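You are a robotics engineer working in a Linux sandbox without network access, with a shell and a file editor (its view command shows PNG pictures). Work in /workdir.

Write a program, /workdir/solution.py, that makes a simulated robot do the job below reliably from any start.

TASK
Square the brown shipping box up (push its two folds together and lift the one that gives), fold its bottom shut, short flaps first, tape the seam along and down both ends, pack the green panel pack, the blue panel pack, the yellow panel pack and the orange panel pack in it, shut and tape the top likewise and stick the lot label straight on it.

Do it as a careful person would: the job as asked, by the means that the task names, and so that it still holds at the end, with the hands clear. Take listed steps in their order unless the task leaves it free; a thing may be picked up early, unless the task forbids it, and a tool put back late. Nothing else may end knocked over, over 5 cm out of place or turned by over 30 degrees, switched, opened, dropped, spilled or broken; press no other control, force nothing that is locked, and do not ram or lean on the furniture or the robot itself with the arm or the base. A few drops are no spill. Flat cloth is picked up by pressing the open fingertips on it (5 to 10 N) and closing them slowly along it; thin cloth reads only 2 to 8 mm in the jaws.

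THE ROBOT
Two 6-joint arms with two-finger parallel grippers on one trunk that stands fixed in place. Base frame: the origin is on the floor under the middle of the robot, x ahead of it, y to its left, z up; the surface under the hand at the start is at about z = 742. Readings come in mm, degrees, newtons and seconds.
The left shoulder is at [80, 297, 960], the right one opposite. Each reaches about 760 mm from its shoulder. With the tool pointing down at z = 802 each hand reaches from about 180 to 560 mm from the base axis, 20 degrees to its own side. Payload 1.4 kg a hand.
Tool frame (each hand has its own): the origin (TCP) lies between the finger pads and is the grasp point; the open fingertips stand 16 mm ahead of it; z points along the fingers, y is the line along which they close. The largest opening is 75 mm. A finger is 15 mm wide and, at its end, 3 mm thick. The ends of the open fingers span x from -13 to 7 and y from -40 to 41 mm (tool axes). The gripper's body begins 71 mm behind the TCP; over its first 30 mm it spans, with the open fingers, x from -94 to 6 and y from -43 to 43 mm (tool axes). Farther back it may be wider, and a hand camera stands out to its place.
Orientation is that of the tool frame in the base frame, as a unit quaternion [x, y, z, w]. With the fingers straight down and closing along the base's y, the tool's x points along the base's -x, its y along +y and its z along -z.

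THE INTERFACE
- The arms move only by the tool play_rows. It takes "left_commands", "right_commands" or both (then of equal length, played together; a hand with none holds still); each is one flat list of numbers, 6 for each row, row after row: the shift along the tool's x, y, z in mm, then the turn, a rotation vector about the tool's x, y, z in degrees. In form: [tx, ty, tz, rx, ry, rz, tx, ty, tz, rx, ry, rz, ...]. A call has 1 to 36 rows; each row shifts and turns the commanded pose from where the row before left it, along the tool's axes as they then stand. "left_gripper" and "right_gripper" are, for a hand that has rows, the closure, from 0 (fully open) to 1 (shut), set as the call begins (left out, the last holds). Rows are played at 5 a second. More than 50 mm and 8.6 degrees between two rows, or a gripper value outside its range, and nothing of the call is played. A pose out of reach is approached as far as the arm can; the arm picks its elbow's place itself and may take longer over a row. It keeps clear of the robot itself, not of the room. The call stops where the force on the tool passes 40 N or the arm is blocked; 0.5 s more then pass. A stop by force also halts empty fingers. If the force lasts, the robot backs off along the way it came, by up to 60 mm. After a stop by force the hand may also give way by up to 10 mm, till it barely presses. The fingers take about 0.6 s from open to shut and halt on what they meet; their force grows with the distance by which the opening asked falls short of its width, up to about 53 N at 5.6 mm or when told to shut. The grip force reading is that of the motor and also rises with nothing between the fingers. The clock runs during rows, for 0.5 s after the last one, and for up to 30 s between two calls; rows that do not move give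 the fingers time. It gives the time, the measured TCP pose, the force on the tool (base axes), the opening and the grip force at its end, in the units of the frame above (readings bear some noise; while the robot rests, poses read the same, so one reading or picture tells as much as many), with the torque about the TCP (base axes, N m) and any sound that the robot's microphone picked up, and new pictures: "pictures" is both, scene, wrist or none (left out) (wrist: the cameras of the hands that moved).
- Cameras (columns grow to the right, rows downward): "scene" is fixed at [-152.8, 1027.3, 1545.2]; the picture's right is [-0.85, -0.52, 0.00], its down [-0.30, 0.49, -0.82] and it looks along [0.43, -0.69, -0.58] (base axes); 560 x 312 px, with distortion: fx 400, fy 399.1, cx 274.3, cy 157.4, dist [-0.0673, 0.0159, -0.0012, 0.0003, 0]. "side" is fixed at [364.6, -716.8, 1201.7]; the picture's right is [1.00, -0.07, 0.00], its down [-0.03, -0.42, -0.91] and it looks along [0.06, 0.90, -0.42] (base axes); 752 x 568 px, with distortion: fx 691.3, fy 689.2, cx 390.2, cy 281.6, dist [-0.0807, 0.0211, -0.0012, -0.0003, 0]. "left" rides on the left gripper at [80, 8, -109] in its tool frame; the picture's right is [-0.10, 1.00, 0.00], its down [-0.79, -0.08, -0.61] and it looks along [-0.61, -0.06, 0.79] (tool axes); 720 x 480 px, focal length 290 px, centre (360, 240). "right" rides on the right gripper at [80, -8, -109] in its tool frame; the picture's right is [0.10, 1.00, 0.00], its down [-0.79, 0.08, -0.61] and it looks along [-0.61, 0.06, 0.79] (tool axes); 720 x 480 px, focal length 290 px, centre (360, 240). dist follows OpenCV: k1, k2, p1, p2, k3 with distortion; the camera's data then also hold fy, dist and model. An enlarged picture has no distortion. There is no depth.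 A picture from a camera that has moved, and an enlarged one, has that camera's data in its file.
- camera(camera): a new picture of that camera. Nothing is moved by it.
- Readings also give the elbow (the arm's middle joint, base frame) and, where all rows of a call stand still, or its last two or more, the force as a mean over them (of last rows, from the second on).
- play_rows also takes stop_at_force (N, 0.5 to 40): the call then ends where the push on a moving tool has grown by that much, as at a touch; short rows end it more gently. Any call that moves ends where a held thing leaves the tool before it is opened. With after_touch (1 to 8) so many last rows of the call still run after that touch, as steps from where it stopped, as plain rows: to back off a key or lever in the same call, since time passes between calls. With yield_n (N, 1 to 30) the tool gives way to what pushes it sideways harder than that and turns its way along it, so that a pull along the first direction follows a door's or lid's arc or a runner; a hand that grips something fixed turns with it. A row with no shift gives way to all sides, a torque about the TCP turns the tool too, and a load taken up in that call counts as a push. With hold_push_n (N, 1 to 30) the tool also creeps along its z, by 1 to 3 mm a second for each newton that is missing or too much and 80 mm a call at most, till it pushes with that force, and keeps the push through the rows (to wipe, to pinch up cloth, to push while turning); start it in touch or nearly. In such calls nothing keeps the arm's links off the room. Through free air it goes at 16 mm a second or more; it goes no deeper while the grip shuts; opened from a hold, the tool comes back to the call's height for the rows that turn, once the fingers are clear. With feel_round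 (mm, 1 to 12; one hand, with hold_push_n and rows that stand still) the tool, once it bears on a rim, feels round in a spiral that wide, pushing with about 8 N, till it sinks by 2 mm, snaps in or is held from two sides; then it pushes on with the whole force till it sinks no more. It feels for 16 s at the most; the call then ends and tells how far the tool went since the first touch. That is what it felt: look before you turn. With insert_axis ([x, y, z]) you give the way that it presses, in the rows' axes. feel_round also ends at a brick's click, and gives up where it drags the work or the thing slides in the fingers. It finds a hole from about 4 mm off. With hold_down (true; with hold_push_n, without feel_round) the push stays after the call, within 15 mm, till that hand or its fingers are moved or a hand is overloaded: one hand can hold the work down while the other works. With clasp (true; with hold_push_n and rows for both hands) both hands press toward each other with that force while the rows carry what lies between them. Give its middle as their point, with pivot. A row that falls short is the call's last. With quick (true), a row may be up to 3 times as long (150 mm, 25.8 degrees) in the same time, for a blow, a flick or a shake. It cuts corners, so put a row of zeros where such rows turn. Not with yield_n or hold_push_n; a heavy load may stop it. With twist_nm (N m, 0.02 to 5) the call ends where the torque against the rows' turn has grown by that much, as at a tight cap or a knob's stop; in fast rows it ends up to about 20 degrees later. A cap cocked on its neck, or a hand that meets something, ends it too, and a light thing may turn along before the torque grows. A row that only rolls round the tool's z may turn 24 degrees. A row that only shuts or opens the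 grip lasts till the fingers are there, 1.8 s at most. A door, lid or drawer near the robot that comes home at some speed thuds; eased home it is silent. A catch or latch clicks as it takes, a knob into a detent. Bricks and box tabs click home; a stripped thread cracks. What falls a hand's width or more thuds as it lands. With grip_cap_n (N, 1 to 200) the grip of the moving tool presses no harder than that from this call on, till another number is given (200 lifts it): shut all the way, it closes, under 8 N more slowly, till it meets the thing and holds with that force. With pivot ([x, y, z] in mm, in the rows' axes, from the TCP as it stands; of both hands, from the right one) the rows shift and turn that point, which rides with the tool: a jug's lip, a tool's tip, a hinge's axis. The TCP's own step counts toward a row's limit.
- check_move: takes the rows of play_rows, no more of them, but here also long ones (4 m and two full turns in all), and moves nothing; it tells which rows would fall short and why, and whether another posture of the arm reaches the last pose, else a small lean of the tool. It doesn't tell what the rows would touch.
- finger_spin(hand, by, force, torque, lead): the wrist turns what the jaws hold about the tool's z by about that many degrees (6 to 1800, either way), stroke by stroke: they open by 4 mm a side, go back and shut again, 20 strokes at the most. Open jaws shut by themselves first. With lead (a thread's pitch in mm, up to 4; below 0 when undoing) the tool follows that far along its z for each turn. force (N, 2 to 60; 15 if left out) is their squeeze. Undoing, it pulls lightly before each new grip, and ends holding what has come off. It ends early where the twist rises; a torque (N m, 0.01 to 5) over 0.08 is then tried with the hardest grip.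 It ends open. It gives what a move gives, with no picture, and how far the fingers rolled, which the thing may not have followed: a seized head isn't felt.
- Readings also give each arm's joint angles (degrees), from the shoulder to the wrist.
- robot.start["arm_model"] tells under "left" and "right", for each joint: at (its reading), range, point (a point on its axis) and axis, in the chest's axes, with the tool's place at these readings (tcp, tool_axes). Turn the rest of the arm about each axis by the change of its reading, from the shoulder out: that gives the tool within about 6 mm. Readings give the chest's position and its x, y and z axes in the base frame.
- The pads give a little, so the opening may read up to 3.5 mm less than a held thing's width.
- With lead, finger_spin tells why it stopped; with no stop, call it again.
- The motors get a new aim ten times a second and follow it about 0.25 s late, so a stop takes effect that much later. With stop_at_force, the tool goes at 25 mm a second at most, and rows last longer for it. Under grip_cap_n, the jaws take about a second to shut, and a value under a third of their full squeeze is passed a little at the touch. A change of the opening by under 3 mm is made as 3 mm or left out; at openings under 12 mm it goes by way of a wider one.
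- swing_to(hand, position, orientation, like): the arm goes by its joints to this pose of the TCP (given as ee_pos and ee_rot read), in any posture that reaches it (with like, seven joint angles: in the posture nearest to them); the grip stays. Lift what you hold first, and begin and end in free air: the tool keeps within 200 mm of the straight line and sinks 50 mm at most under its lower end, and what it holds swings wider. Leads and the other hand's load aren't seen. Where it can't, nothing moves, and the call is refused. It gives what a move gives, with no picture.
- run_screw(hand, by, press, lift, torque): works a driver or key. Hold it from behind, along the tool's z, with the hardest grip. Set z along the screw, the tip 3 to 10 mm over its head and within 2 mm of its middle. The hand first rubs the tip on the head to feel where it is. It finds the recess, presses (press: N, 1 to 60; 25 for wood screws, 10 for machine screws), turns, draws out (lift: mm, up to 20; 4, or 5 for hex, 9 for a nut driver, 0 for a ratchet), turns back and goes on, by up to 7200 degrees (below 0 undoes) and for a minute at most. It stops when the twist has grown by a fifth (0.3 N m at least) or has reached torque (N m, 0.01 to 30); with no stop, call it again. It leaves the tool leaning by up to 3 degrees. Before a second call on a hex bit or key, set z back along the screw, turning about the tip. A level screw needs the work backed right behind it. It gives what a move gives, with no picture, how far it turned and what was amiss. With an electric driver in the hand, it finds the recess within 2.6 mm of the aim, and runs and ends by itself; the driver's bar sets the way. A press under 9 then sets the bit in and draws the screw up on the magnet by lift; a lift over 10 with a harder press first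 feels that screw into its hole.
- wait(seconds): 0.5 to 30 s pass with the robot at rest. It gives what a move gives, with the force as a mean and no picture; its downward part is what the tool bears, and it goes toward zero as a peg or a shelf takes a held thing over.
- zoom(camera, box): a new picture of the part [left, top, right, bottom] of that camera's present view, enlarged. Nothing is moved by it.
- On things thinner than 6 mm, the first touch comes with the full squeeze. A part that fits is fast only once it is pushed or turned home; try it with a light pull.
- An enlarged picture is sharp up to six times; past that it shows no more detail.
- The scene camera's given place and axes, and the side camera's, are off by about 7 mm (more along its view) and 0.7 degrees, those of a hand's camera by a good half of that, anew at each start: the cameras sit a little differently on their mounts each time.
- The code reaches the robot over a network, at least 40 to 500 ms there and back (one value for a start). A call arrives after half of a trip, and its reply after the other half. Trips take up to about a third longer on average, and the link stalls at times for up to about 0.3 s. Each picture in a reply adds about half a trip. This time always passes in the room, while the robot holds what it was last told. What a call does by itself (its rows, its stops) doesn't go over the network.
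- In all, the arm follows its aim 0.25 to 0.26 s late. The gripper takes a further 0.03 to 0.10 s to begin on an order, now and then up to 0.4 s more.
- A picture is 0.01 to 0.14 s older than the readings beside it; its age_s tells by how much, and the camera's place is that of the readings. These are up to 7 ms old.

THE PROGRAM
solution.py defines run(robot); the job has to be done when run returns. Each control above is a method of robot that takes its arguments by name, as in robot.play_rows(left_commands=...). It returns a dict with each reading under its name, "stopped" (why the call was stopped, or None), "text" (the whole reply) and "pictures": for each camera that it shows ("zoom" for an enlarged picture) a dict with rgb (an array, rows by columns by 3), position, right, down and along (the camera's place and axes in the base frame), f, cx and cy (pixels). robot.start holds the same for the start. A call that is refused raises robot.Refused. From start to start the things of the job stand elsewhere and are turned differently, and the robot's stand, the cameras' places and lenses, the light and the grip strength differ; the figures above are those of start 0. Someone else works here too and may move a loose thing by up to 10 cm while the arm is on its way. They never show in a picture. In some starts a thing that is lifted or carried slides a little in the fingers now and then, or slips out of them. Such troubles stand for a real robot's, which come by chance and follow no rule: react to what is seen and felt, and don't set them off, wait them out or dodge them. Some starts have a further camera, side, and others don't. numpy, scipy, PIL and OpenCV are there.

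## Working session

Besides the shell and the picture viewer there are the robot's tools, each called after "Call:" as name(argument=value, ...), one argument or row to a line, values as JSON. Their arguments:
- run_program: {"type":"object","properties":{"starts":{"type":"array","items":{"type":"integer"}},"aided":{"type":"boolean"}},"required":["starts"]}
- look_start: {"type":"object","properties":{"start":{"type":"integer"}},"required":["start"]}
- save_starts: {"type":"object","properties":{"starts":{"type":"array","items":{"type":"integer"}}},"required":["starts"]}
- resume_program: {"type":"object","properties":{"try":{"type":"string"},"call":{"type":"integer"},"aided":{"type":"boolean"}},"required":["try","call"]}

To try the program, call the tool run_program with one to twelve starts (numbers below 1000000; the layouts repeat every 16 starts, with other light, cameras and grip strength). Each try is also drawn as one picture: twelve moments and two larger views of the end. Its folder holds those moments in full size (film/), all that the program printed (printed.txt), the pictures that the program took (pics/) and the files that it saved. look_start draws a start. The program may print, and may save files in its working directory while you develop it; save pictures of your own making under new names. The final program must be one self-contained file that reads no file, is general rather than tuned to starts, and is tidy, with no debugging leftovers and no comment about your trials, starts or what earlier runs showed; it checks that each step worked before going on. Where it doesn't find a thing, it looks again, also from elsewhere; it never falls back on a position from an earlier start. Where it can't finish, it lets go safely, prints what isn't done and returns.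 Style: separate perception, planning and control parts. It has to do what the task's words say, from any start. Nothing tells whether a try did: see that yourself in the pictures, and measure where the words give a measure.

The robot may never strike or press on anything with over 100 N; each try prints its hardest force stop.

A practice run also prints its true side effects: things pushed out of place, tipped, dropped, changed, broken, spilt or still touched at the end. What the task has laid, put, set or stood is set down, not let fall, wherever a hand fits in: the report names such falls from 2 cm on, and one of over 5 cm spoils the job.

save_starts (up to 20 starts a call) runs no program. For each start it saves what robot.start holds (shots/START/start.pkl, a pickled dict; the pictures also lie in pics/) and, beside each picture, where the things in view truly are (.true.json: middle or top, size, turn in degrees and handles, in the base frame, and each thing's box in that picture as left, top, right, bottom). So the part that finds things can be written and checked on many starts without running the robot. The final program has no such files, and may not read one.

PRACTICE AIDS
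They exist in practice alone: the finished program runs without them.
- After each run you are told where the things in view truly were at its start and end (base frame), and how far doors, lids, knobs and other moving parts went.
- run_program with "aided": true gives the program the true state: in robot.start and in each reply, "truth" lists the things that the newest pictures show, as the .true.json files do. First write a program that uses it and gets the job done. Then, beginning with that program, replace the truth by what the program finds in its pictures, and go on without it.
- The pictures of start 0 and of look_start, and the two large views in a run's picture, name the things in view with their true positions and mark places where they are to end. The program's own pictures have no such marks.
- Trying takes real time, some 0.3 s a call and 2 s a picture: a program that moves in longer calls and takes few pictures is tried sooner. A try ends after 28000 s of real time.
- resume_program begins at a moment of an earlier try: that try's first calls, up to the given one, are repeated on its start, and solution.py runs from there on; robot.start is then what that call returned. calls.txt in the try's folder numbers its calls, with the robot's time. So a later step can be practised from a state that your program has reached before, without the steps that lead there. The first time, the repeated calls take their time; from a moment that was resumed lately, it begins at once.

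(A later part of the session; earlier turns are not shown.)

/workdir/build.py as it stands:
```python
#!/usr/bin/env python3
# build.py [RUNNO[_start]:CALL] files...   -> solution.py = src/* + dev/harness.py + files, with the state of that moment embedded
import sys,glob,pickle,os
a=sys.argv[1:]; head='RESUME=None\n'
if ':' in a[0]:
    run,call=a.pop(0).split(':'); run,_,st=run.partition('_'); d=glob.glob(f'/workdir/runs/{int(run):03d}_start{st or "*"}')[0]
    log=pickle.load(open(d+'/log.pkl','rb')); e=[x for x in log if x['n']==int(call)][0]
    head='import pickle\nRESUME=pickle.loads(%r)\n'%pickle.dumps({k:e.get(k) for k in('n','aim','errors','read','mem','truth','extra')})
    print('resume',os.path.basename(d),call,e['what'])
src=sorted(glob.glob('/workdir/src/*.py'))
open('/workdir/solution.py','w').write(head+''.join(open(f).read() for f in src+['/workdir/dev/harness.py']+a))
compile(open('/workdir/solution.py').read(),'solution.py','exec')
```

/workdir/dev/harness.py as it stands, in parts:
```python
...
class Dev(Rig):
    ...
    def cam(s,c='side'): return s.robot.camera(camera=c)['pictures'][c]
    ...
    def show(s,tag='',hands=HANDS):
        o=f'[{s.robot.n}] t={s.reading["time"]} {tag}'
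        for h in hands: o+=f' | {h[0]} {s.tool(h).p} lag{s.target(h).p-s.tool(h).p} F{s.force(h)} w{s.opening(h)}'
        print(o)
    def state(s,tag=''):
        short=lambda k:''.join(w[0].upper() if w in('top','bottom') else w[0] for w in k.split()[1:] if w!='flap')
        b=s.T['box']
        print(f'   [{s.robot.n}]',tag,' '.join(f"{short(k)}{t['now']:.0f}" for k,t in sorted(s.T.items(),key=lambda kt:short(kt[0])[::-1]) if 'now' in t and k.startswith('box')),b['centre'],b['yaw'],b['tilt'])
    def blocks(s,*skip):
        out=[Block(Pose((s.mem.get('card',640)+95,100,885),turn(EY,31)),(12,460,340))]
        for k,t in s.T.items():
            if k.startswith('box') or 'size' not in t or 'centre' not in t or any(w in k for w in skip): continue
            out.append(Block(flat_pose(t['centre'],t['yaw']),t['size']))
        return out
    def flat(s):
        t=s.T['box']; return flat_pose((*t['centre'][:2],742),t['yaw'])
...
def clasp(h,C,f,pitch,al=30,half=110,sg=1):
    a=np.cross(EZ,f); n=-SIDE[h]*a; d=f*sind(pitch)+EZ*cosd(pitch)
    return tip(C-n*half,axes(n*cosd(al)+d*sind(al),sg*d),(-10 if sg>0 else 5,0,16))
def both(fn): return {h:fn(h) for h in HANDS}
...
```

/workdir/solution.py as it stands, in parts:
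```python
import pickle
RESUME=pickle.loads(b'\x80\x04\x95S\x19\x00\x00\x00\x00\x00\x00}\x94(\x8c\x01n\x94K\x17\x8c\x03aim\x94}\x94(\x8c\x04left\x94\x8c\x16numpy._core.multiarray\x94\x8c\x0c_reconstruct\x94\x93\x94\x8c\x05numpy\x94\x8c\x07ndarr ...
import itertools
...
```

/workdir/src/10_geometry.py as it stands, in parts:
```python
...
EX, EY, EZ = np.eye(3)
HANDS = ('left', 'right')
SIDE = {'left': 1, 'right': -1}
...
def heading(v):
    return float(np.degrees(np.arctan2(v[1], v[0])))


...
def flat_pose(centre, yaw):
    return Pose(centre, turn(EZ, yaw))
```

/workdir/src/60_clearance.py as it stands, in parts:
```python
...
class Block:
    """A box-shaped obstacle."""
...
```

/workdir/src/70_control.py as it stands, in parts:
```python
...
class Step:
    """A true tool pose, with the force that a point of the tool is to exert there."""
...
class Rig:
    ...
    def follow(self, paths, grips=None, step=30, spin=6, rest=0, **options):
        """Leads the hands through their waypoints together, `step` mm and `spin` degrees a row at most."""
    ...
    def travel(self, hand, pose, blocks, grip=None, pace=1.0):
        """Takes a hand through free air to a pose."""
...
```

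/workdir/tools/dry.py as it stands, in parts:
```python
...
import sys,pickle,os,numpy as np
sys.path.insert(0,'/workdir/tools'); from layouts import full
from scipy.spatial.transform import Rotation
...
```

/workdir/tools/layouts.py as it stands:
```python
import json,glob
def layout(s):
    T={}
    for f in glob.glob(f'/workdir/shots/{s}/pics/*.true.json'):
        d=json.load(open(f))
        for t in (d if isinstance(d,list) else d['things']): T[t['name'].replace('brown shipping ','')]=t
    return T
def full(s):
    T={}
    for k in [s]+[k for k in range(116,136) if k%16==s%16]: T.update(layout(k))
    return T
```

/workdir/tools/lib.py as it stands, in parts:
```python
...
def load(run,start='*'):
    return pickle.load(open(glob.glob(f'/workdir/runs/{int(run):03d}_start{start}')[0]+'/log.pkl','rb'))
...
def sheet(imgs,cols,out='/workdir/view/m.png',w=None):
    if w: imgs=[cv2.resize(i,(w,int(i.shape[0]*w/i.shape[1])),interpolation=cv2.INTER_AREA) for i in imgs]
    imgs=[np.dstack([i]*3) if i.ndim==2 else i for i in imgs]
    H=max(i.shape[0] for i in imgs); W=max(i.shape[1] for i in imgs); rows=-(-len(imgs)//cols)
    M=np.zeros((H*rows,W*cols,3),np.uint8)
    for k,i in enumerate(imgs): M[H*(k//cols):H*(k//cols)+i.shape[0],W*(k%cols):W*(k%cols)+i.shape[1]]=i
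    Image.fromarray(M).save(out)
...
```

View /workdir/view/m.png

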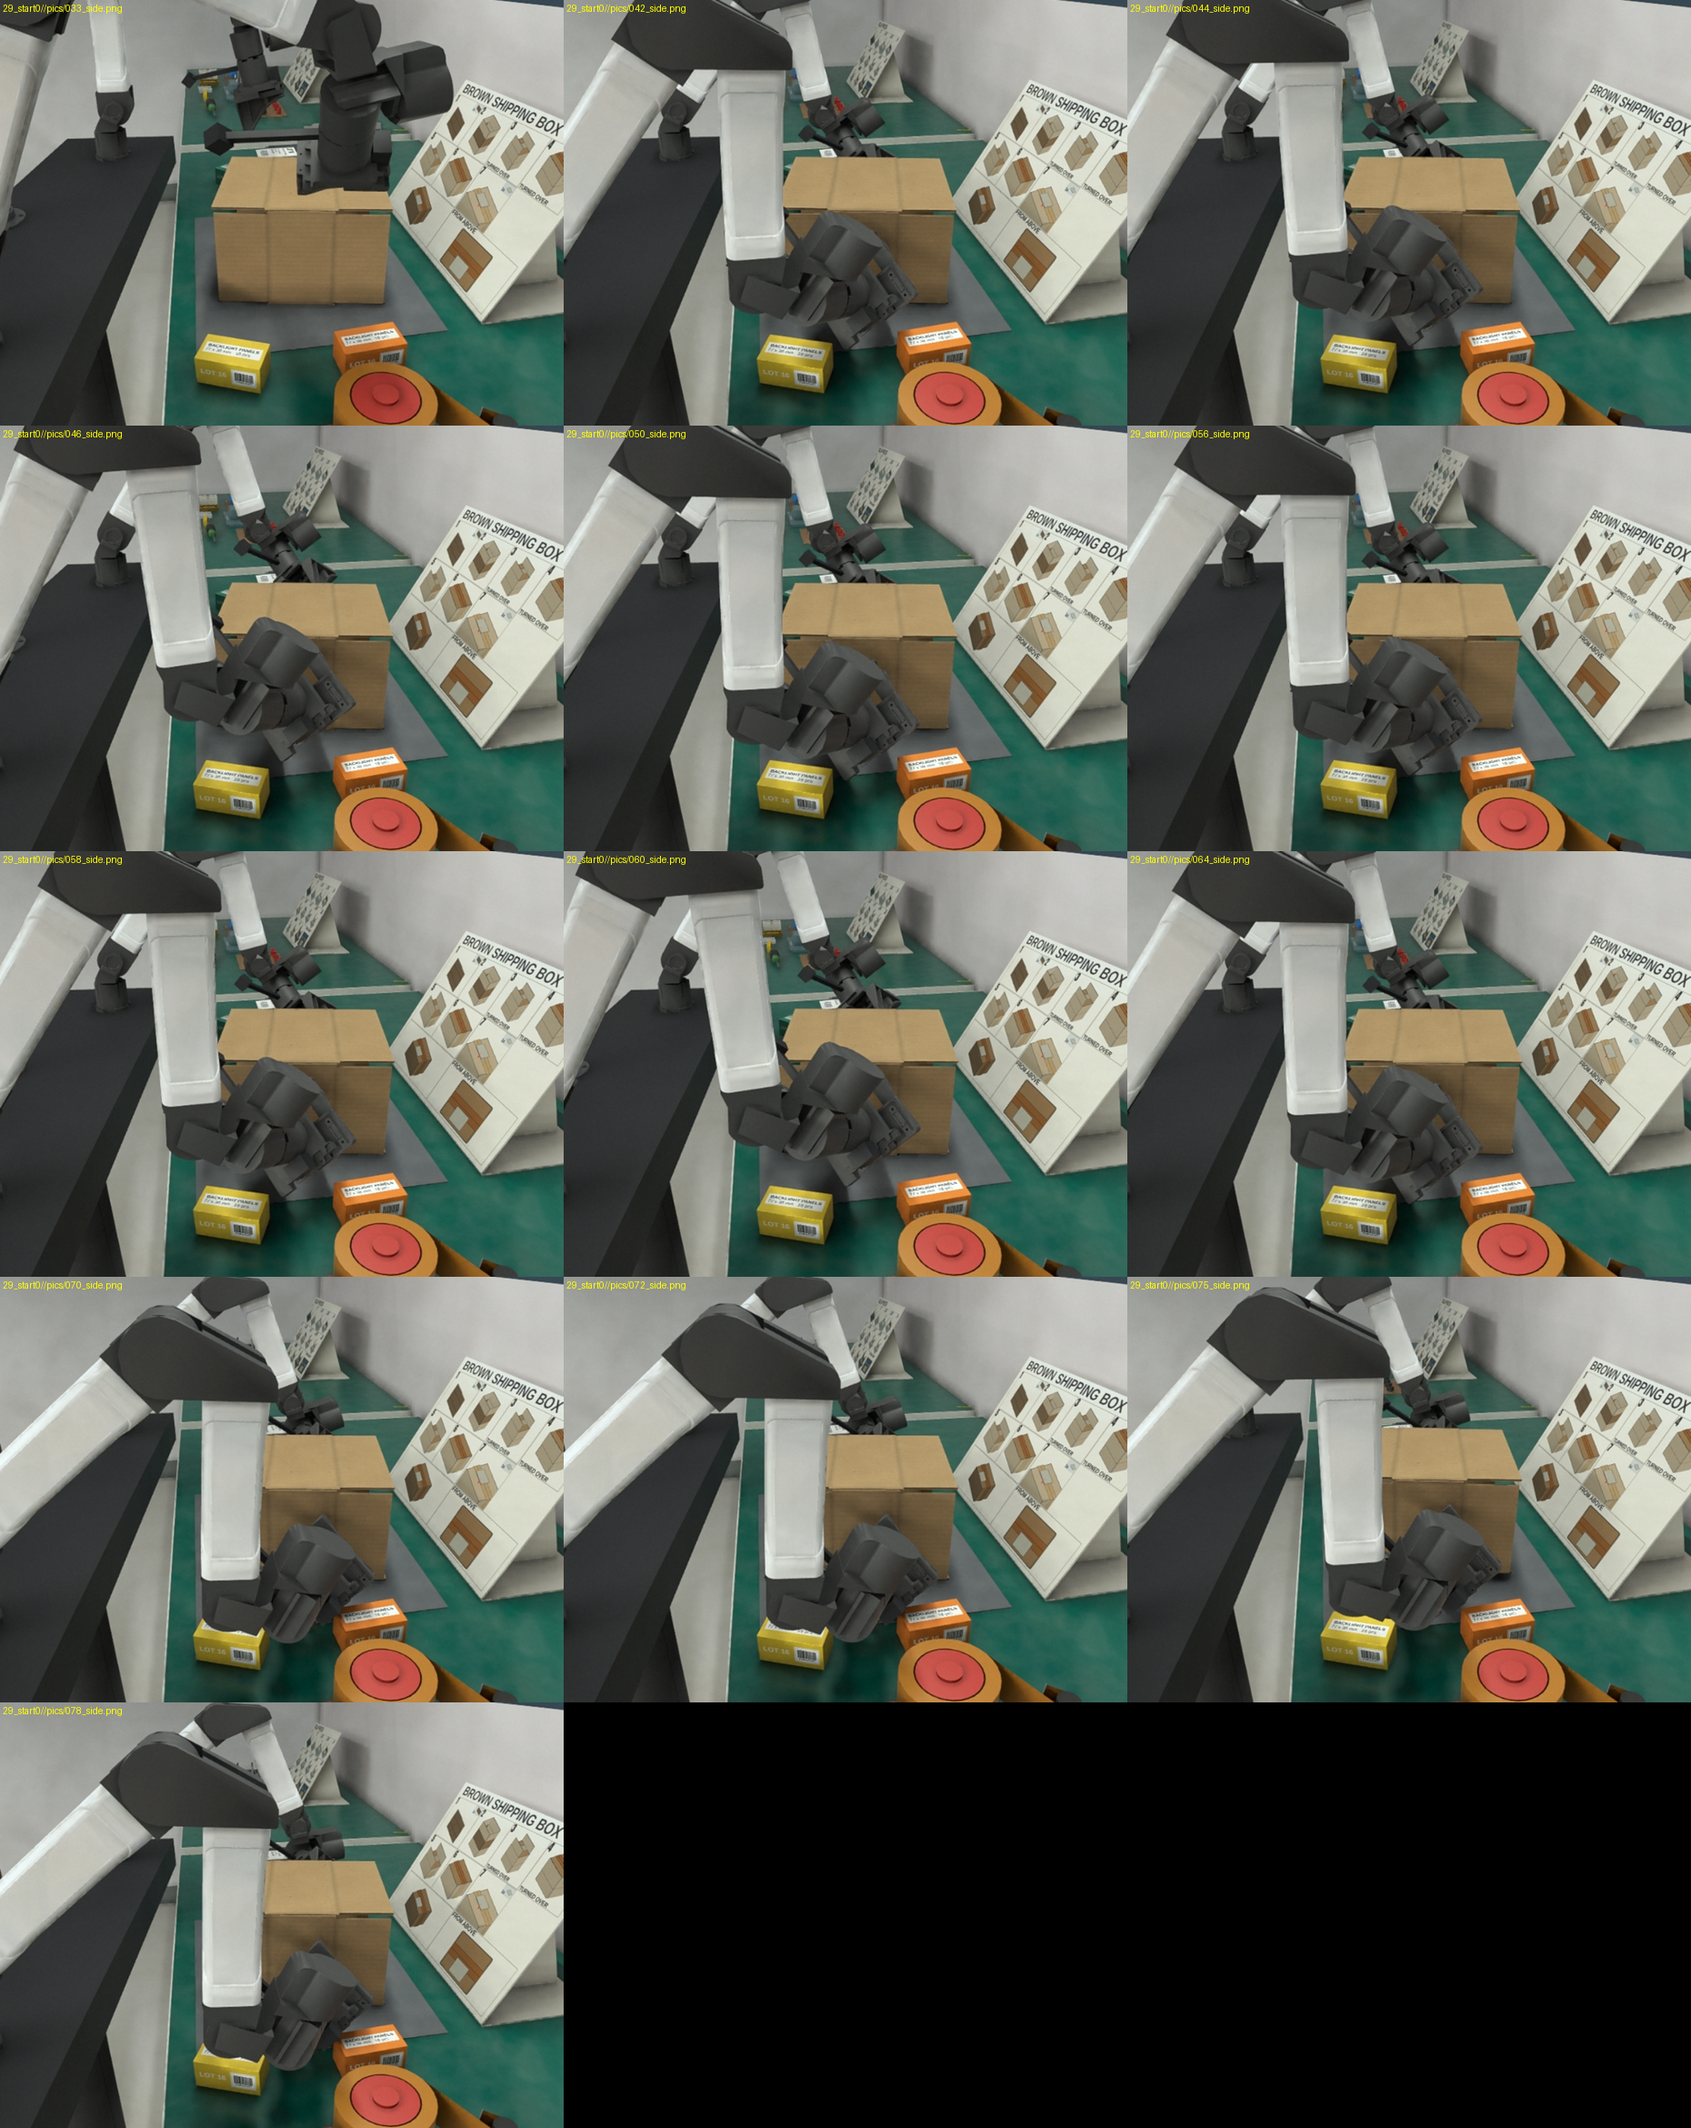

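```bash
cd /workdir && cat > /tmp/lay.py <<'E'
import sys; sys.path.insert(0,'/workdir/tools')
from lib import *; from layouts import full
ims=[]
for s in range(116,132):
    T=full(s); im=np.full((300,520,3),255,np.uint8)
    P=lambda p:(int(260-p[1]*.35),int(290-(p[0]-50)*.4*.875))
    def rect(F,x0,x1,y0,y1,c,t=1):
        q=F@np.array([(x0,y0,0),(x1,y0,0),(x1,y1,0),(x0,y1,0)],float); cv2.polylines(im,[np.array([P(p) for p in q])],True,c,t)
    for x in range(100,800,100): cv2.line(im,P((x,700)),P((x,-700)),(225,225,225))
    for y in range(-700,701,100): cv2.line(im,P((100,y)),P((750,y)),(225,225,225) if y else (150,150,150))
    b=T['box']; rect(flat_pose(b['centre'],b['yaw']),-110,260,-125,125,(150,90,20),2)
    for k,t in T.items():
        c={'green':(0,150,0),'blue':(0,0,255),'yellow':(200,200,0),'orange':(255,120,0),'label':(0,0,0),'red':(255,0,0)}.get(k.split()[0])
        if c and 'size' in t: rect(flat_pose(t['centre'],t['yaw']),-t['size'][0]/2,t['size'][0]/2,-t['size'][1]/2,t['size'][1]/2,c,2)
    cv2.circle(im,P((60,300)),5,(0,0,0)); cv2.circle(im,P((60,-300)),5,(0,0,0))
    cv2.putText(im,f'{s%16}',(5,20),0,.7,(0,0,0),2); ims.append(im)
    f=T.get('label feeder'); print(s%16,b['centre'][:2],b['yaw'],f and (f['centre'][:2],f['yaw']))
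sheet(ims,4)
E
python3 /tmp/lay.py
```

```text
4 [442.0, -61.0] -100.0 ([471.0, 294.0], -97.0)
5 [485.0, 28.0] -90.0 ([493.0, 371.0], -66.0)
6 [344.0, -63.0] -85.0 ([602.0, 263.0], -66.0)
7 [363.0, -91.0] -82.0 ([529.0, 224.0], -74.0)
8 [437.0, -46.0] -99.0 ([492.0, 315.0], -57.0)
9 [378.0, 112.0] -80.0 ([398.0, 425.0], -122.0)
10 [486.0, 90.0] -81.0 ([565.0, 422.0], -48.0)
11 [466.0, 58.0] -82.0 None
12 [527.0, 34.0] -84.0 ([533.0, 380.0], -100.0)
13 [308.0, 2.0] -82.0 None
14 [438.0, -23.0] -88.0 None
15 [482.0, 4.0] -103.0 None
0 [430.0, 105.0] -94.0 ([434.0, 429.0], -84.0)Traceback (most recent call last):
  File "/tmp/lay.py", line 11, in <module>
    b=T['box']; rect(flat_pose(b['centre'],b['yaw']),-110,260,-125,125,(150,90,20),2)
      ~^^^^^^^
KeyError: 'box'
```

View /workdir/view/m.png

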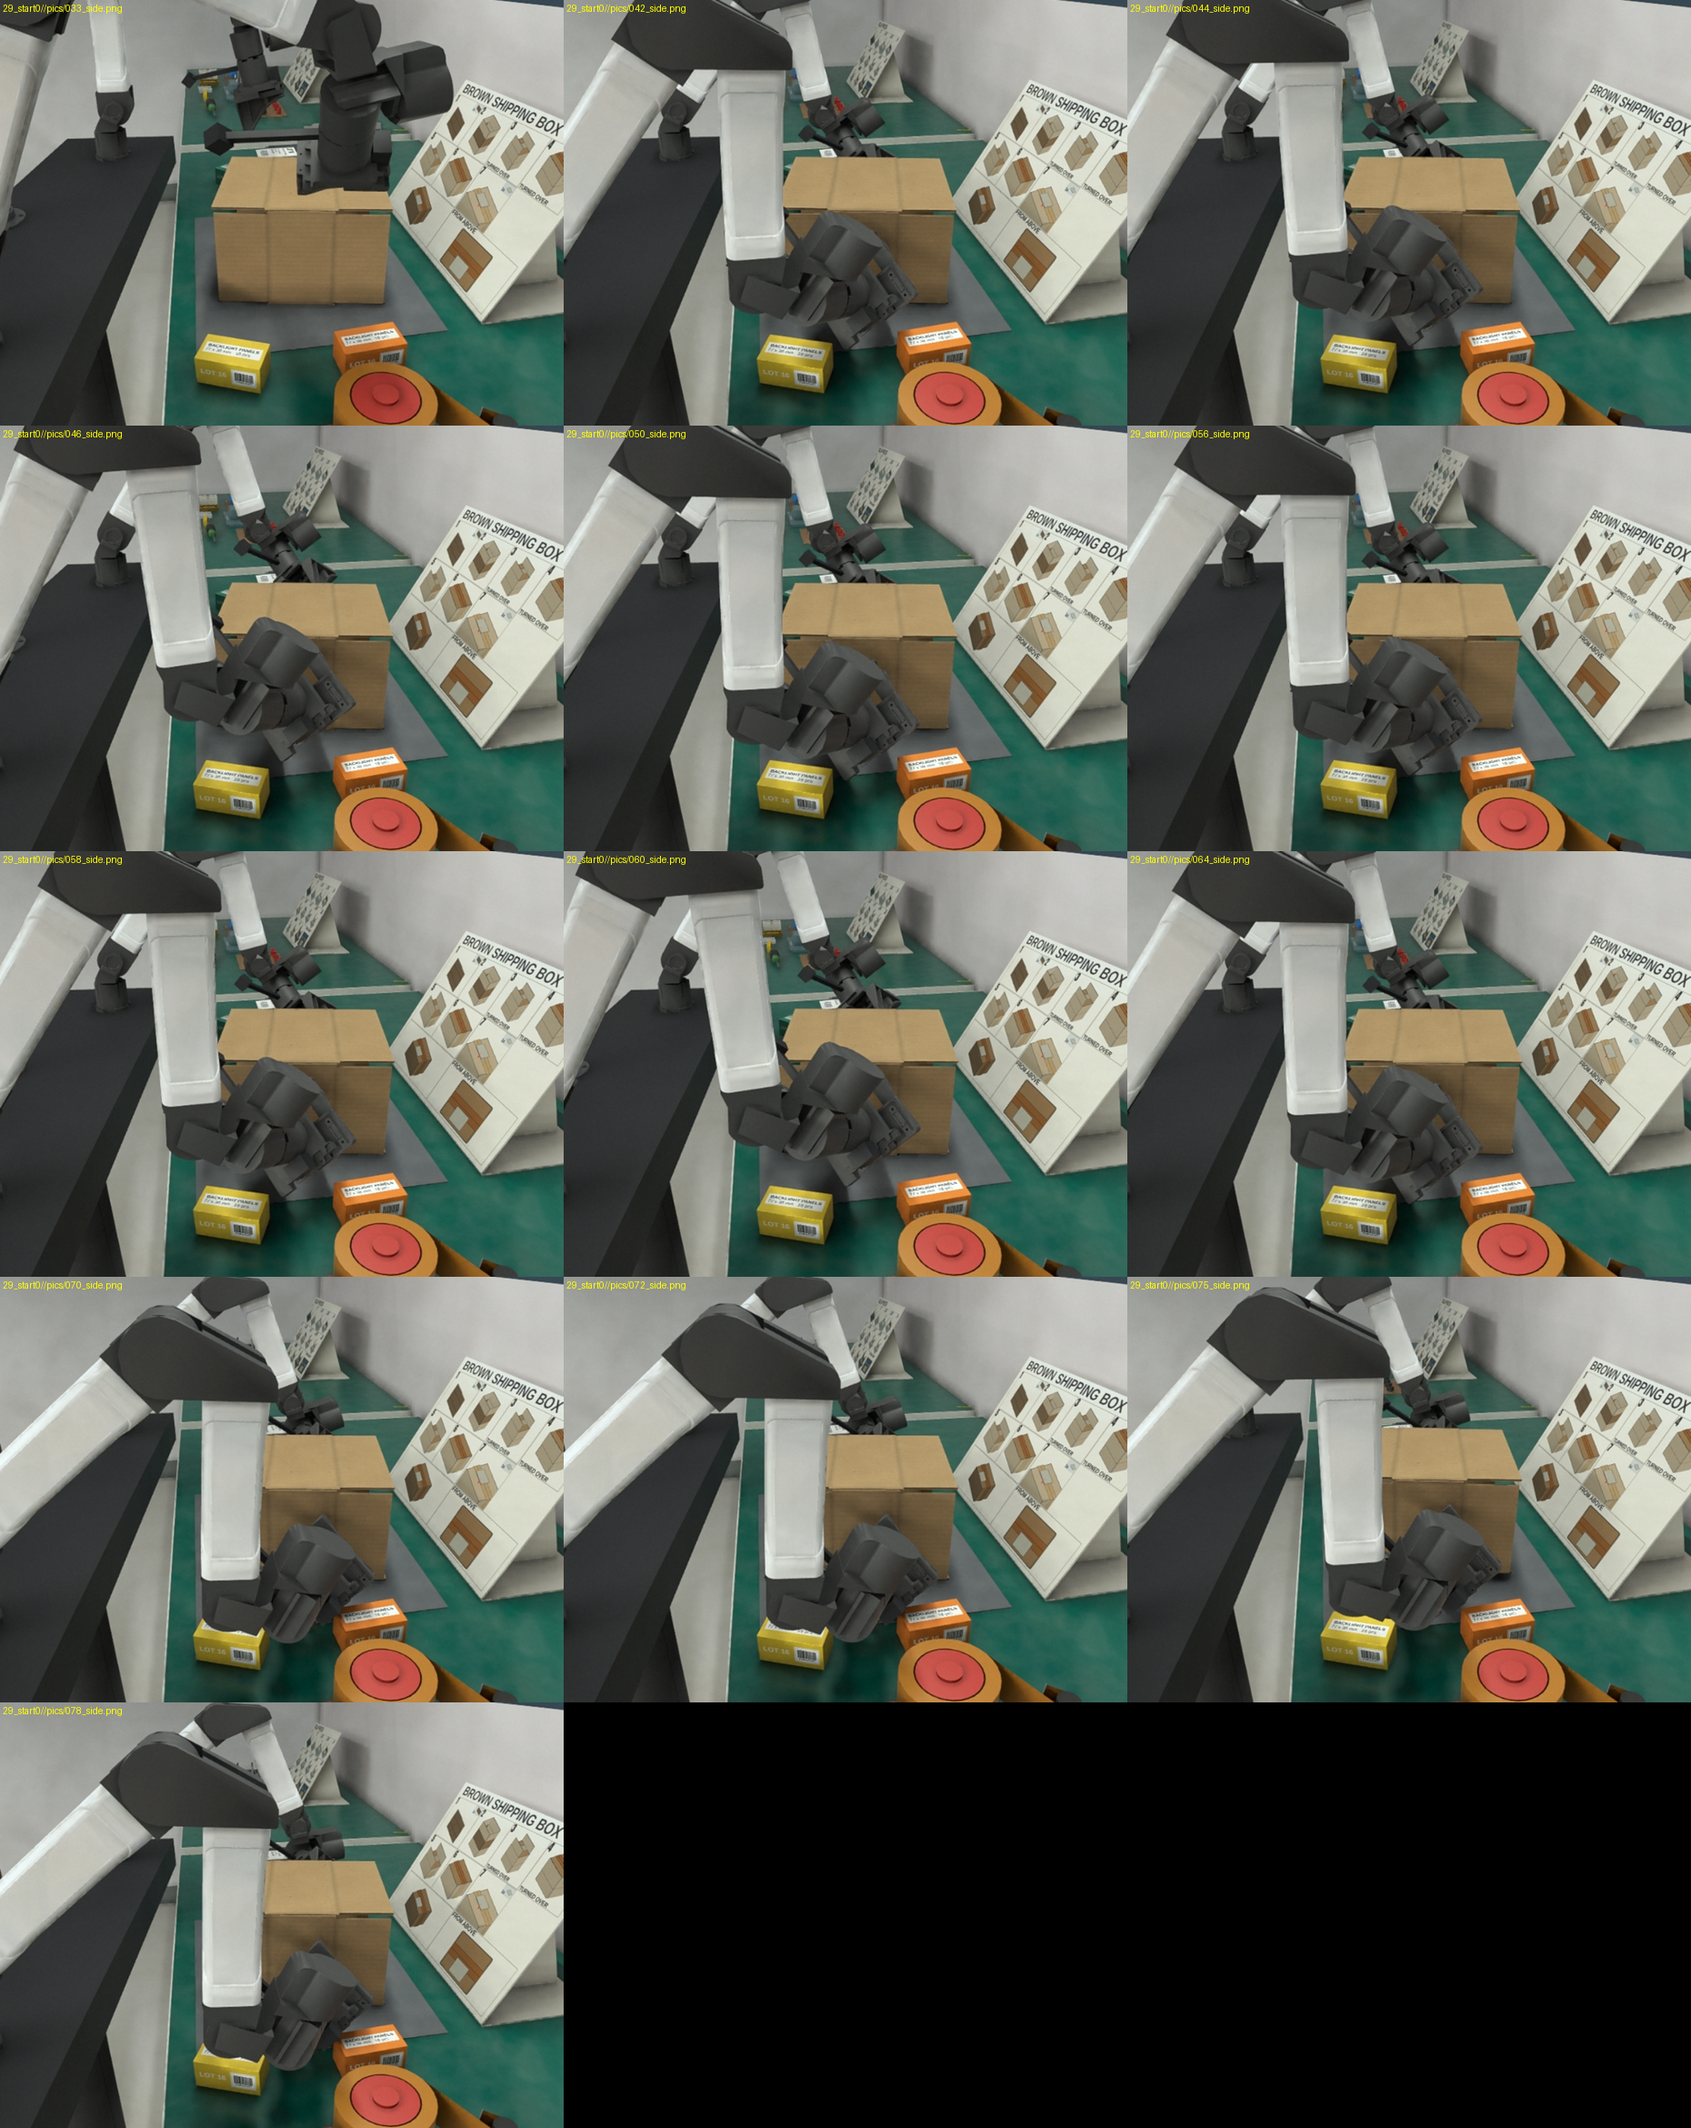

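```bash
cd /workdir && ls shots; python3 - <<'E'
import sys; sys.path.insert(0,'/workdir/tools')
from layouts import full
for s in range(116,132):
    T=full(s); print(s%16,[k for k in ('box','label feeder','lot label','red tape gun','green panel pack','blue panel pack','yellow panel pack','orange panel pack') if k not in T])
T=full(129); print({k:v for k,v in T.items() if 'wall' in k})
E
```

```text
0
1
10
11
116
117
118
119
12
120
121
122
123
124
125
126
127
128
129
13
130
131
132
133
134
135
14
15
2
3
4
5
6
7
8
9
4 ['red tape gun']
5 ['red tape gun']
6 ['red tape gun']
7 []
8 ['red tape gun']
9 []
10 ['red tape gun']
11 ['label feeder', 'red tape gun']
12 ['red tape gun']
13 ['label feeder', 'red tape gun']
14 ['label feeder', 'red tape gun']
15 ['label feeder', 'red tape gun']
0 ['red tape gun']
1 ['box', 'red tape gun']
2 ['red tape gun']
3 ['label feeder', 'red tape gun']
{'box back wall': {'name': 'brown shipping box back wall', 'centre': [417.0, -72.0, 753.0], 'moves': 'turns', 'axis': [-0.94, 0.33, 0.0], 'pivot': [380.0, -176.0, 751.0], 'now': 178.0, 'shut_open': [90.0, 0.0], 'box': [32, 178, 232, 271]}, 'box right wall': {'name': 'brown shipping box right wall', 'centre': [405.0, -105.0, 746.0], 'moves': 'turns', 'axis': [-0.94, 0.33, 0.0], 'pivot': [430.0, -34.0, 745.0], 'now': 2.0, 'shut_open': [90.0, 0.0]}, 'box left wall': {'name': 'brown shipping box left wall', 'centre': [478.0, 103.0, 750.0], 'moves': 'turns', 'axis': [-0.94, 0.33, 0.0], 'pivot': [453.0, 32.0, 751.0], 'now': 2.0, 'shut_open': [90.0, 0.0], 'box': [226, 214, 343, 281]}}
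```

```bash
cd /workdir && cat > tools/layouts.py <<'E'
import json,glob,math
def layout(s):
    T={}
    for f in glob.glob(f'/workdir/shots/{s}/pics/*.true.json'):
        d=json.load(open(f))
        for t in (d if isinstance(d,list) else d['things']): T[t['name'].replace('brown shipping ','')]=t
    return T
def full(s):
    T={}
    for k in [s%16]+[k for k in range(116,136) if k%16==s%16]: T.update(layout(k))
    if 'box' not in T:
        w=T['box right wall']; vx,vy=-w['axis'][0],-w['axis'][1]; ux,uy=vy,-vx; c=w['centre']
        T['box']=dict(name='brown shipping box',centre=[c[0]-185*ux,c[1]-185*uy,744.],yaw=round(math.degrees(math.atan2(uy,ux))),tilt=0)
    return T
E
python3 /tmp/lay.py | tail -16; python3 -c "
import sys; sys.path.insert(0,'/workdir/tools')
from layouts import full
for s in range(16):
    T=full(s); g=T.get('red tape gun'); print(s,g and (g['handles'],g['yaw']))"
```

```text
4 [442.0, -61.0] -100.0 ([471.0, 294.0], -97.0)
5 [485.0, 28.0] -90.0 ([493.0, 371.0], -66.0)
6 [344.0, -63.0] -85.0 ([602.0, 263.0], -66.0)
7 [363.0, -91.0] -82.0 ([529.0, 224.0], -74.0)
8 [437.0, -46.0] -99.0 ([492.0, 315.0], -57.0)
9 [378.0, 112.0] -80.0 ([398.0, 425.0], -122.0)
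10 [486.0, 90.0] -81.0 ([565.0, 422.0], -48.0)
11 [466.0, 58.0] -82.0 None
12 [527.0, 34.0] -84.0 ([533.0, 380.0], -100.0)
13 [308.0, 2.0] -82.0 ([436.0, 340.0], -69.0)
14 [438.0, -23.0] -88.0 ([582.0, 328.0], -84.0)
15 [482.0, 4.0] -103.0 None
0 [430.0, 105.0] -94.0 ([434.0, 429.0], -84.0)
1 [466.0, 70.0] -109.0 ([545.0, 411.0], -90.0)
2 [399.0, 56.0] -103.0 ([428.0, 312.0], -93.0)
3 [343.0, -61.0] -76.0 ([433.0, 251.0], -85.0)
0 None
1 None
2 None
3 None
4 None
5 None
6 None
7 ([[337.0, -558.0, 769.0]], -22.0)
8 None
9 ([[373.0, -376.0, 769.0]], 1.0)
10 None
11 None
12 None
13 None
14 ([[392.0, -494.0, 769.0]], -17.0)
15 None
```

View /workdir/view/m.png

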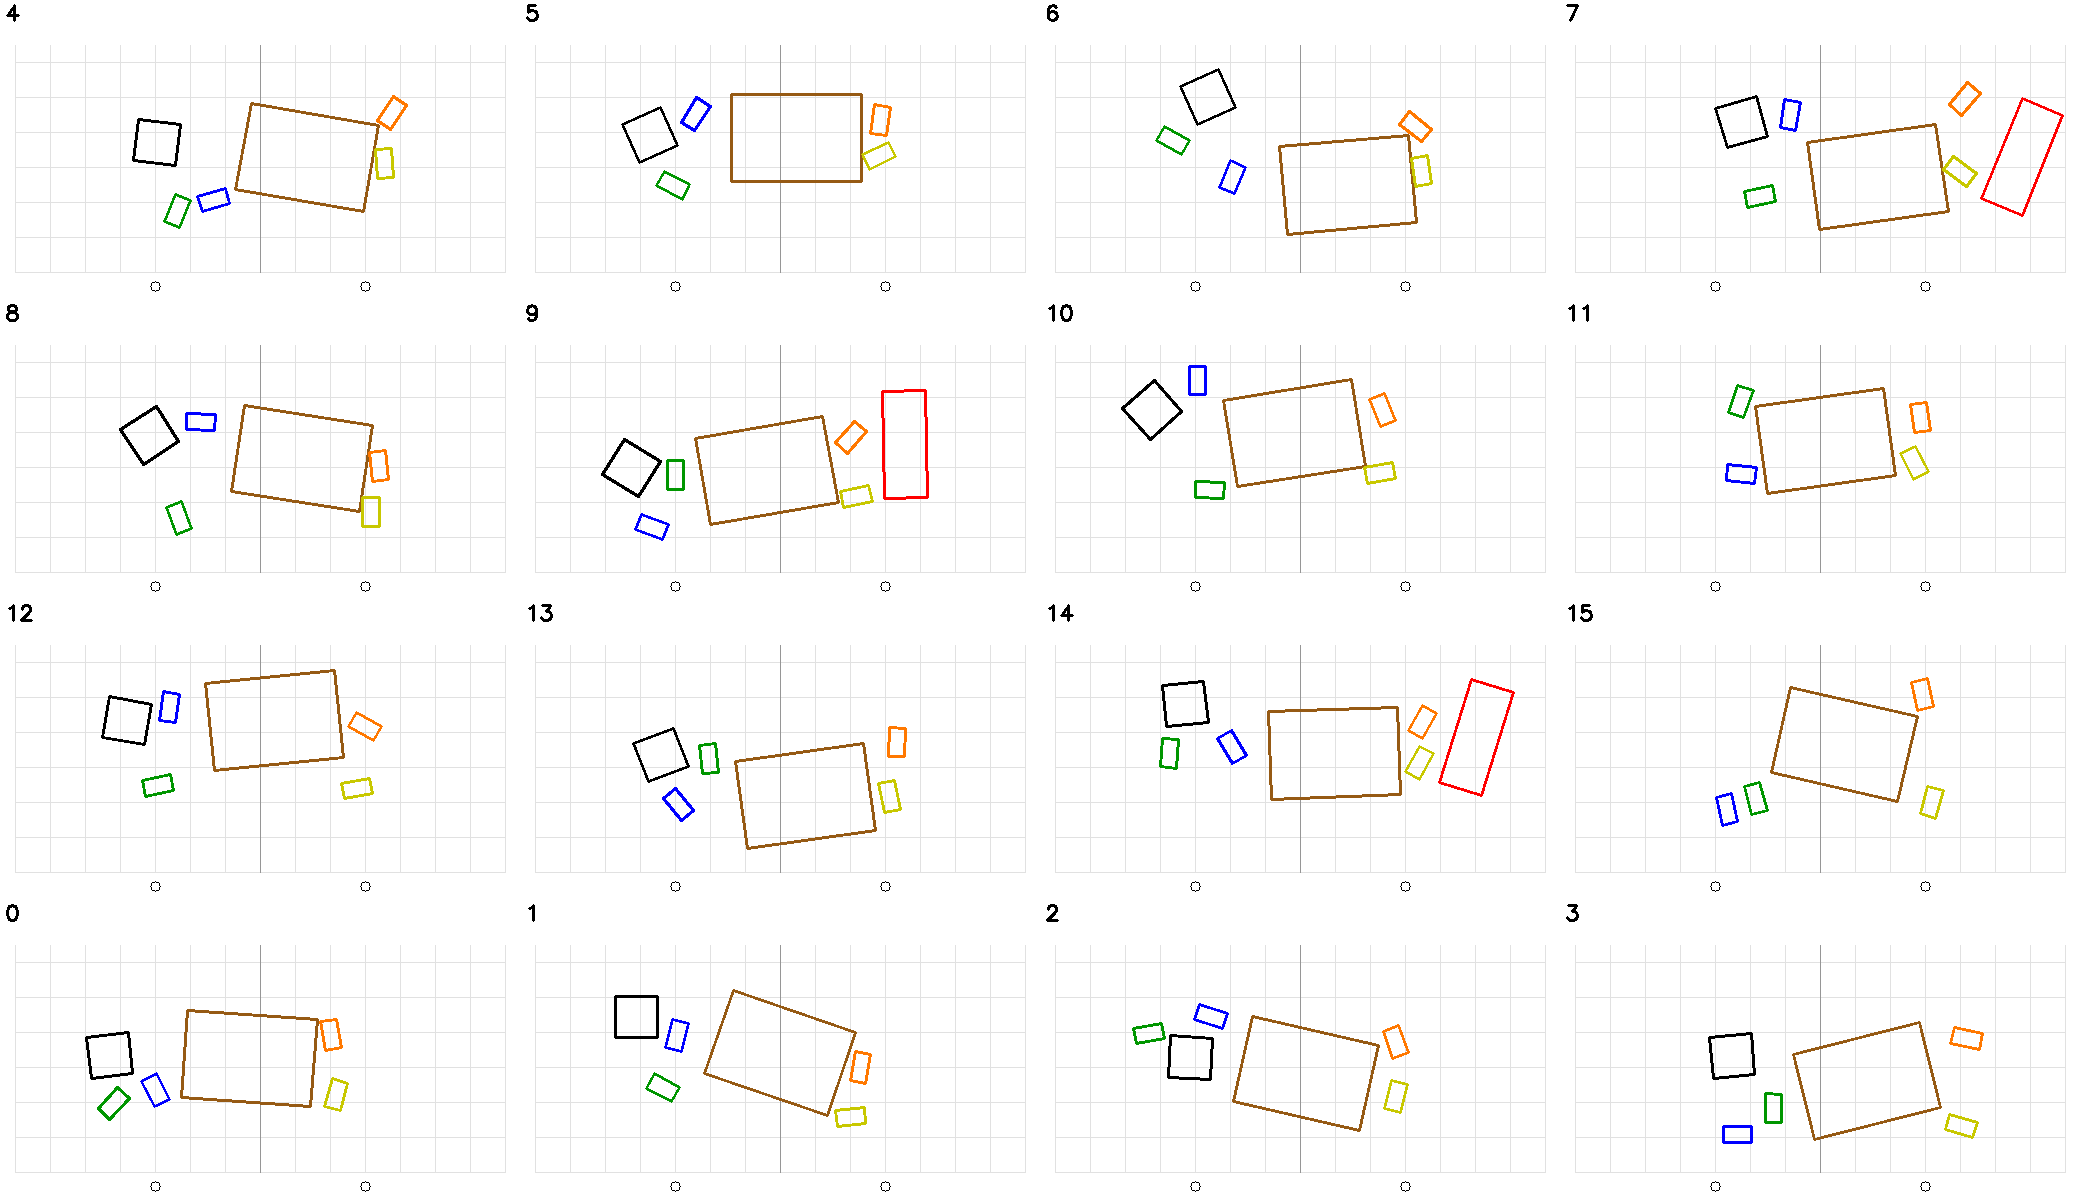

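```bash
cd /workdir && cat > dev/e14.py <<'E'
def main(g):
    def cl(h,C,f,p,half,F,al,sg):
        n=-SIDE[h]*np.cross(EZ,f); return Step(clasp(h,C,f,p,al,half,sg),n*F,(5 if sg<0 else -10,0,16))
    for sg,als in ((1,(34,28,24,20,15)),(-1,(32,28,24))):
        B=g.flat(); u,v=B.R[:,0],B.R[:,1]; C=B.p+EZ*77
        tube=Block(flat_pose(C,heading(u)),(245,255,158))
        for h in HANDS: g.travel(h,cl(h,C+EZ*40,v,160,150,0,als[0],sg).pose,g.blocks()+[tube],grip=0)
        for al in als:
            B=g.flat(); u,v=B.R[:,0],B.R[:,1]; C=B.p+EZ*110
            go=lambda d,half,F=0,**k: g.follow(both(lambda h:[cl(h,C+d,v,160,half,F,al,sg)]),**k)
            go(0*v,125,step=8); go(0*v,113,step=4); go(0*v,113,6,step=4,rest=2)
            go(EZ*25,113,6,step=8); g.cam(); g.state(f'sg {sg} al {al}')
            g.show(); go(0*v,113,6,step=6); go(0*v,125,step=6); g.cam()
        go(EZ*30,150,step=20)
E
./build.py 11:23 dev/e14.py; tools/dry.py 128 | grep -E 'UNR|EXC|dry'
```

```text
resume 011_start0 23 camera
  UNREACH left 0 1 [446.8 184.8 852.5] [  -5.8   44.9   95.2   64.1   13.4 -127. ] -9.0
  UNREACH left 0 4 [446.4 181.9 852.3] [  -5.3   44.4   96.    62.3   13.3 -125.4] -7.4
  UNREACH left 0 7 [444.2 170.1 852.7] [  -3.7   42.9   98.5   56.6   12.4 -120.3] -2.3
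  UNREACH left 0 4 [440.2 158.3 863.6] [  -2.3   42.1   98.4   58.3   10.4 -120.3] -2.3
  UNREACH left 0 5 [440.2 158.3 877.4] [  -2.3   40.4   97.8   60.7   10.4 -120.3] -2.3
  UNREACH left 4 5 [446.8 184.8 852.5] [  -5.8   44.9   95.2   64.1   13.4 -127. ] -9.0
  UNREACH left 2 3 [450.  209.3 884.1] [  -9.4   45.6   87.6   82.8   15.  -139. ] -21.0
  UNREACH left 0 26 [463.9 210.2 883.3] [  -7.9   43.2   85.9   72.9   19.4 -120.6] -2.6
dry time 145
```

```bash
cd /workdir && sed -i 's/,v,160,/,v,130,/g' dev/e14.py && ./build.py 11:23 dev/e14.py; tools/dry.py 128 | grep -E 'UNR|EXC|dry'
```

```text
resume 011_start0 23 camera
  UNREACH left 0 1 [450.6 184.9 848.1] [  -6.8   38.3  114.3   30.4    8.  -135.6] -17.6
  UNREACH left 0 4 [450.2 182.  847.7] [  -6.3   37.7  115.5   26.9    8.  -132.8] -14.8
  UNREACH left 0 7 [447.4 170.2 847.4] [  -4.5   36.3  119.1   16.6    7.8 -124.3] -6.3
  UNREACH left 0 4 [441.1 158.8 857.5] [  -3.1   35.2  119.1   18.4    5.9 -124.3] -6.3
  UNREACH left 0 5 [441.1 158.8 871.3] [  -3.1   32.9  118.8   21.1    5.9 -124.3] -6.3
  UNREACH left 4 5 [450.6 184.9 848.1] [  -6.8   38.3  114.3   30.4    8.  -135.6] -17.6
  UNREACH left 2 3 [454.1 209.8 881. ] [ -10.7   39.7  103.5   62.4    8.7 -158.3] -40.3
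  UNREACH left 0 27 [468.4 208.9 878.9] [  -9.5   38.1  102.2   53.4   11.9 -142.6] -24.6
dry time 148
```

```bash
cd /workdir && sed -i 's/,v,130,/,v,160,/g; s/(34,28,24,20,15)/(36,32,28,24,21)/' dev/e14.py && ./build.py 11:23 dev/e14.py; tools/dry.py 128 | grep -E 'UNR|EXC|dry'
```

```text
resume 011_start0 23 camera
  UNREACH left 2 3 [446.6 209.1 883.6] [  -8.3   37.6   95.6   66.1   18.8 -122.9] -4.9
dry time 145
```

```bash
cd /workdir && sed -i 's/go(EZ\*30,150,step=20)/go(EZ*30,130,step=20)/' dev/e14.py && ./build.py 11:23 dev/e14.py; tools/dry.py 128 | grep -E 'UNR|EXC|dry'
```

```text
resume 011_start0 23 camera
dry time 145
```

Call:
resume_program(
  try="011_start0",
  call=23,
  aided=true,
)

```text
start 0: the program ran to its end; ended at 148 s after 70 calls; force stops 0; side effects: none; picture: runs/030_start0/film.png
truly, at the start (base frame, mm): brown shipping box middle [430.0, 105.0, 744.0], turned -94.0 degrees; green panel pack middle [298.0, 418.0, 760.0], turned -43.0 degrees; brown shipping box inside top [385.0, 108.0, 820.0], turned -94.0 degrees; blue panel pack middle [335.0, 299.0, 760.0], turned 27.0 degrees; yellow panel pack middle [322.0, -218.0, 761.0], turned -16.0 degrees; orange panel pack middle [494.0, -202.0, 760.0], turned 10.0 degrees; lot label middle [397.0, 425.0, 815.0], turned -84.0 degrees; brown shipping box back bottom flap middle [330.0, -38.0, 753.0], turned to 0.0 degrees (shut 90.0, open 0.0); brown shipping box right bottom flap middle [331.0, -73.0, 746.0], turned to -0.0 degrees (shut 90.0, open 0.0); brown shipping box back wall middle [418.0, -45.0, 753.0], turned to 178.0 degrees (shut 90.0, open 0.0); brown shipping box right wall middle [415.0, -80.0, 746.0], turned to 2.0 degrees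 (shut 90.0, open 0.0); brown shipping box front bottom flap middle [341.0, 112.0, 744.0], turned to 0.0 degrees (shut 90.0, open 0.0); brown shipping box left bottom flap middle [348.0, 147.0, 750.0], turned to 0.0 degrees (shut 90.0, open 0.0); brown shipping box left wall middle [433.0, 140.0, 750.0], turned to 2.0 degrees (shut 90.0, open 0.0); brown shipping box back top flap middle [507.0, -52.0, 753.0], turned to 0.0 degrees (shut 90.0, open 0.0); label feeder middle [434.0, 429.0, 777.0], turned -84.0 degrees
truly, at the end (base frame, mm): brown shipping box middle [432.0, 66.0, 744.0], turned -90.0 degrees; green panel pack middle [298.0, 418.0, 760.0], turned -43.0 degrees; blue panel pack middle [335.0, 299.0, 760.0], turned 27.0 degrees; yellow panel pack middle [322.0, -218.0, 761.0], turned -16.0 degrees; orange panel pack middle [494.0, -202.0, 760.0], turned 10.0 degrees; lot label middle [397.0, 425.0, 815.0], turned -84.0 degrees; brown shipping box left wall middle [432.0, 175.0, 821.0], turned to 87.9 degrees (shut 90.0, open 0.0); brown shipping box right wall middle [431.0, -48.0, 821.0], turned to 87.9 degrees (shut 90.0, open 0.0); brown shipping box right bottom flap middle [346.0, -48.0, 820.0], turned to 0.0 degrees (shut 90.0, open 0.0); brown shipping box left bottom flap middle [348.0, 176.0, 821.0], turned to -0.0 degrees (shut 90.0, open 0.0); brown shipping box left top flap middle [517.0, 175.0, 821.0], turned to -0.0 degrees (shut 90.0, open 0.0); brown shipping box right top flap middle [516.0, -49.0, 820.0], turned to 0.0 degrees (shut 90.0, open 0.0); brown shipping box back wall middle [432.0, 61.0, 897.0], turned to 92.1 degrees (shut 90.0, open 0.0); brown shipping box back bottom flap middle [343.0, 61.0, 897.0], turned to 0.0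 degrees (shut 90.0, open 0.0); brown shipping box back top flap middle [521.0, 60.0, 897.0], turned to 0.0 degrees (shut 90.0, open 0.0); brown shipping box front bottom flap middle [343.0, 67.0, 744.0], turned to 0.0 degrees (shut 90.0, open 0.0)
truly, parts that move: brown shipping box back bottom flap turns from 90 (shut) to 0 (open) degrees: 0 at the start, 0 to 0 on the way, 0 at the end; brown shipping box right bottom flap turns from 90 (shut) to 0 (open) degrees: -0 at the start, -0 to -0 on the way, 0 at the end; brown shipping box back wall turns from 90 (shut) to 0 (open) degrees: 178 at the start, 88.2 to 178 on the way, 92.1 at the end; brown shipping box right wall turns from 90 (shut) to 0 (open) degrees: 2 at the start, 2 to 91.8 on the way, 87.9 at the end; brown shipping box front bottom flap turns from 90 (shut) to 0 (open) degrees: 0 at the start, 0 to 0 on the way, 0 at the end; brown shipping box left bottom flap turns from 90 (shut) to 0 (open) degrees: 0 at the start, 0 to 0 on the way, -0 at the end; brown shipping box left wall turns from 90 (shut) to 0 (open) degrees: 2 at the start, 2 to 91.8 on the way, 87.9 at the end; brown shipping box back top flap turns from 90 (shut) to 0 (open) degrees: 0 at the start, 0 to 0 on the way, 0 at the end
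   [30] sg 1 al 36 bB0 fB0 lB-0 rB0 bT0 fT0 lT-0 rT0 bw90 lw90 rw90 [426.0, 37.0, 744.0] -95.0 0
[30] t=60.1  | l [433.6 166.4 874. ] lag[3.4 2.  4.3] F[ 0.   4.7 -0.9] w75.0 | r [411.1 -92.4 874.2] lag[ 3.  -1.9  4. ] F[-0.4 -4.6 -1. ] w74.8
   [38] sg 1 al 32 bB0 fB0 lB-0 rB0 bT0 fT0 lT-0 rT0 bw90 lw90 rw90 [426.0, 39.0, 744.0] -95.0 0
[38] t=70.6  | l [433.3 166.9 874.3] lag[4.2 2.5 2.7] F[0.3 4.9 0.7] w75.0 | r [411.1 -91.9 872.4] lag[ 3.4 -1.5  4.6] F[-0.3 -6.6 -0.2] w74.8
   [46] sg 1 al 28 bB0 fB0 lB-0 rB0 bT0 fT0 lT-0 rT0 bw91 lw89 rw89 [427.0, 43.0, 744.0] -94.0 0
[46] t=80.8  | l [435.9 168.9 871.3] lag[3.1 2.4 4.4] F[ 0.8  4.6 -1.2] w75.0 | r [413.2 -89.9 871.6] lag[ 2.7 -1.5  4.1] F[-0.3 -6.  -0.6] w74.8
   [54] sg 1 al 24 bB0 fB0 lB-0 rB0 bT0 fT0 lT-0 rT0 bw91 lw89 rw89 [427.0, 46.0, 744.0] -94.0 0
[54] t=90.9  | l [436.6 172.3 870.5] lag[2.7 1.8 4. ] F[-0.1  4.  -0.2] w75.0 | r [414.3 -86.5 870.9] lag[ 2.1 -1.8  3.7] F[ 0.1 -4.3 -0.8] w74.8
   [62] sg 1 al 21 bB0 fB0 lB-0 rB0 bT0 fT0 lT-0 rT0 bw91 lw89 rw89 [429.0, 51.0, 744.0] -93.0 0
[62] t=100.9  | l [434.6 176.5 869. ] lag[2.8 1.6 4.6] F[ 0.2  4.8 -0.3] w75.0 | r [416.7 -82.5 869.1] lag[ 2.4 -1.8  4.5] F[-0.7 -4.9 -1.5] w74.8
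   [73] sg -1 al 32 bB0 fB0 lB-0 rB0 bT0 fT0 lT-0 rT0 bw92 lw88 rw88 [430.0, 56.0, 744.0] -92.0 0
[73] t=123.7  | l [432.3 179.9 877.9] lag[2.  0.2 3.1] F[ 0.8  5.9 -1.1] w75.0 | r [418.6 -78.  875.2] lag[2.2 0.  5.8] F[ 2.  -6.  -2.6] w74.8
   [81] sg -1 al 28 bB0 fB0 lB-0 rB0 bT0 fT0 lT-0 rT0 bw92 lw88 rw88 [431.0, 61.0, 744.0] -91.0 0
[81] t=133.1  | l [432.  185.  875.6] lag[1.4 0.4 4.3] F[-1.6  5.  -0.4] w75.0 | r [423.6 -73.4 875.2] lag[0.8 0.1 4.7] F[ 0.1 -6.2 -0.5] w74.8
   [89] sg -1 al 24 bB0 fB0 lB-0 rB0 bT0 fT0 lT-0 rT0 bw92 lw88 rw88 [432.0, 66.0, 744.0] -90.0 0
[89] t=142.9  | l [431.5 190.9 874.5] lag[ 1.1 -0.3  4.3] F[-2.2  5.2  0.2] w75.0 | r [428.1 -68.  875.9] lag[ 0.  -0.6  3. ] F[ 1.4 -7.5 -0.9] w74.8
```

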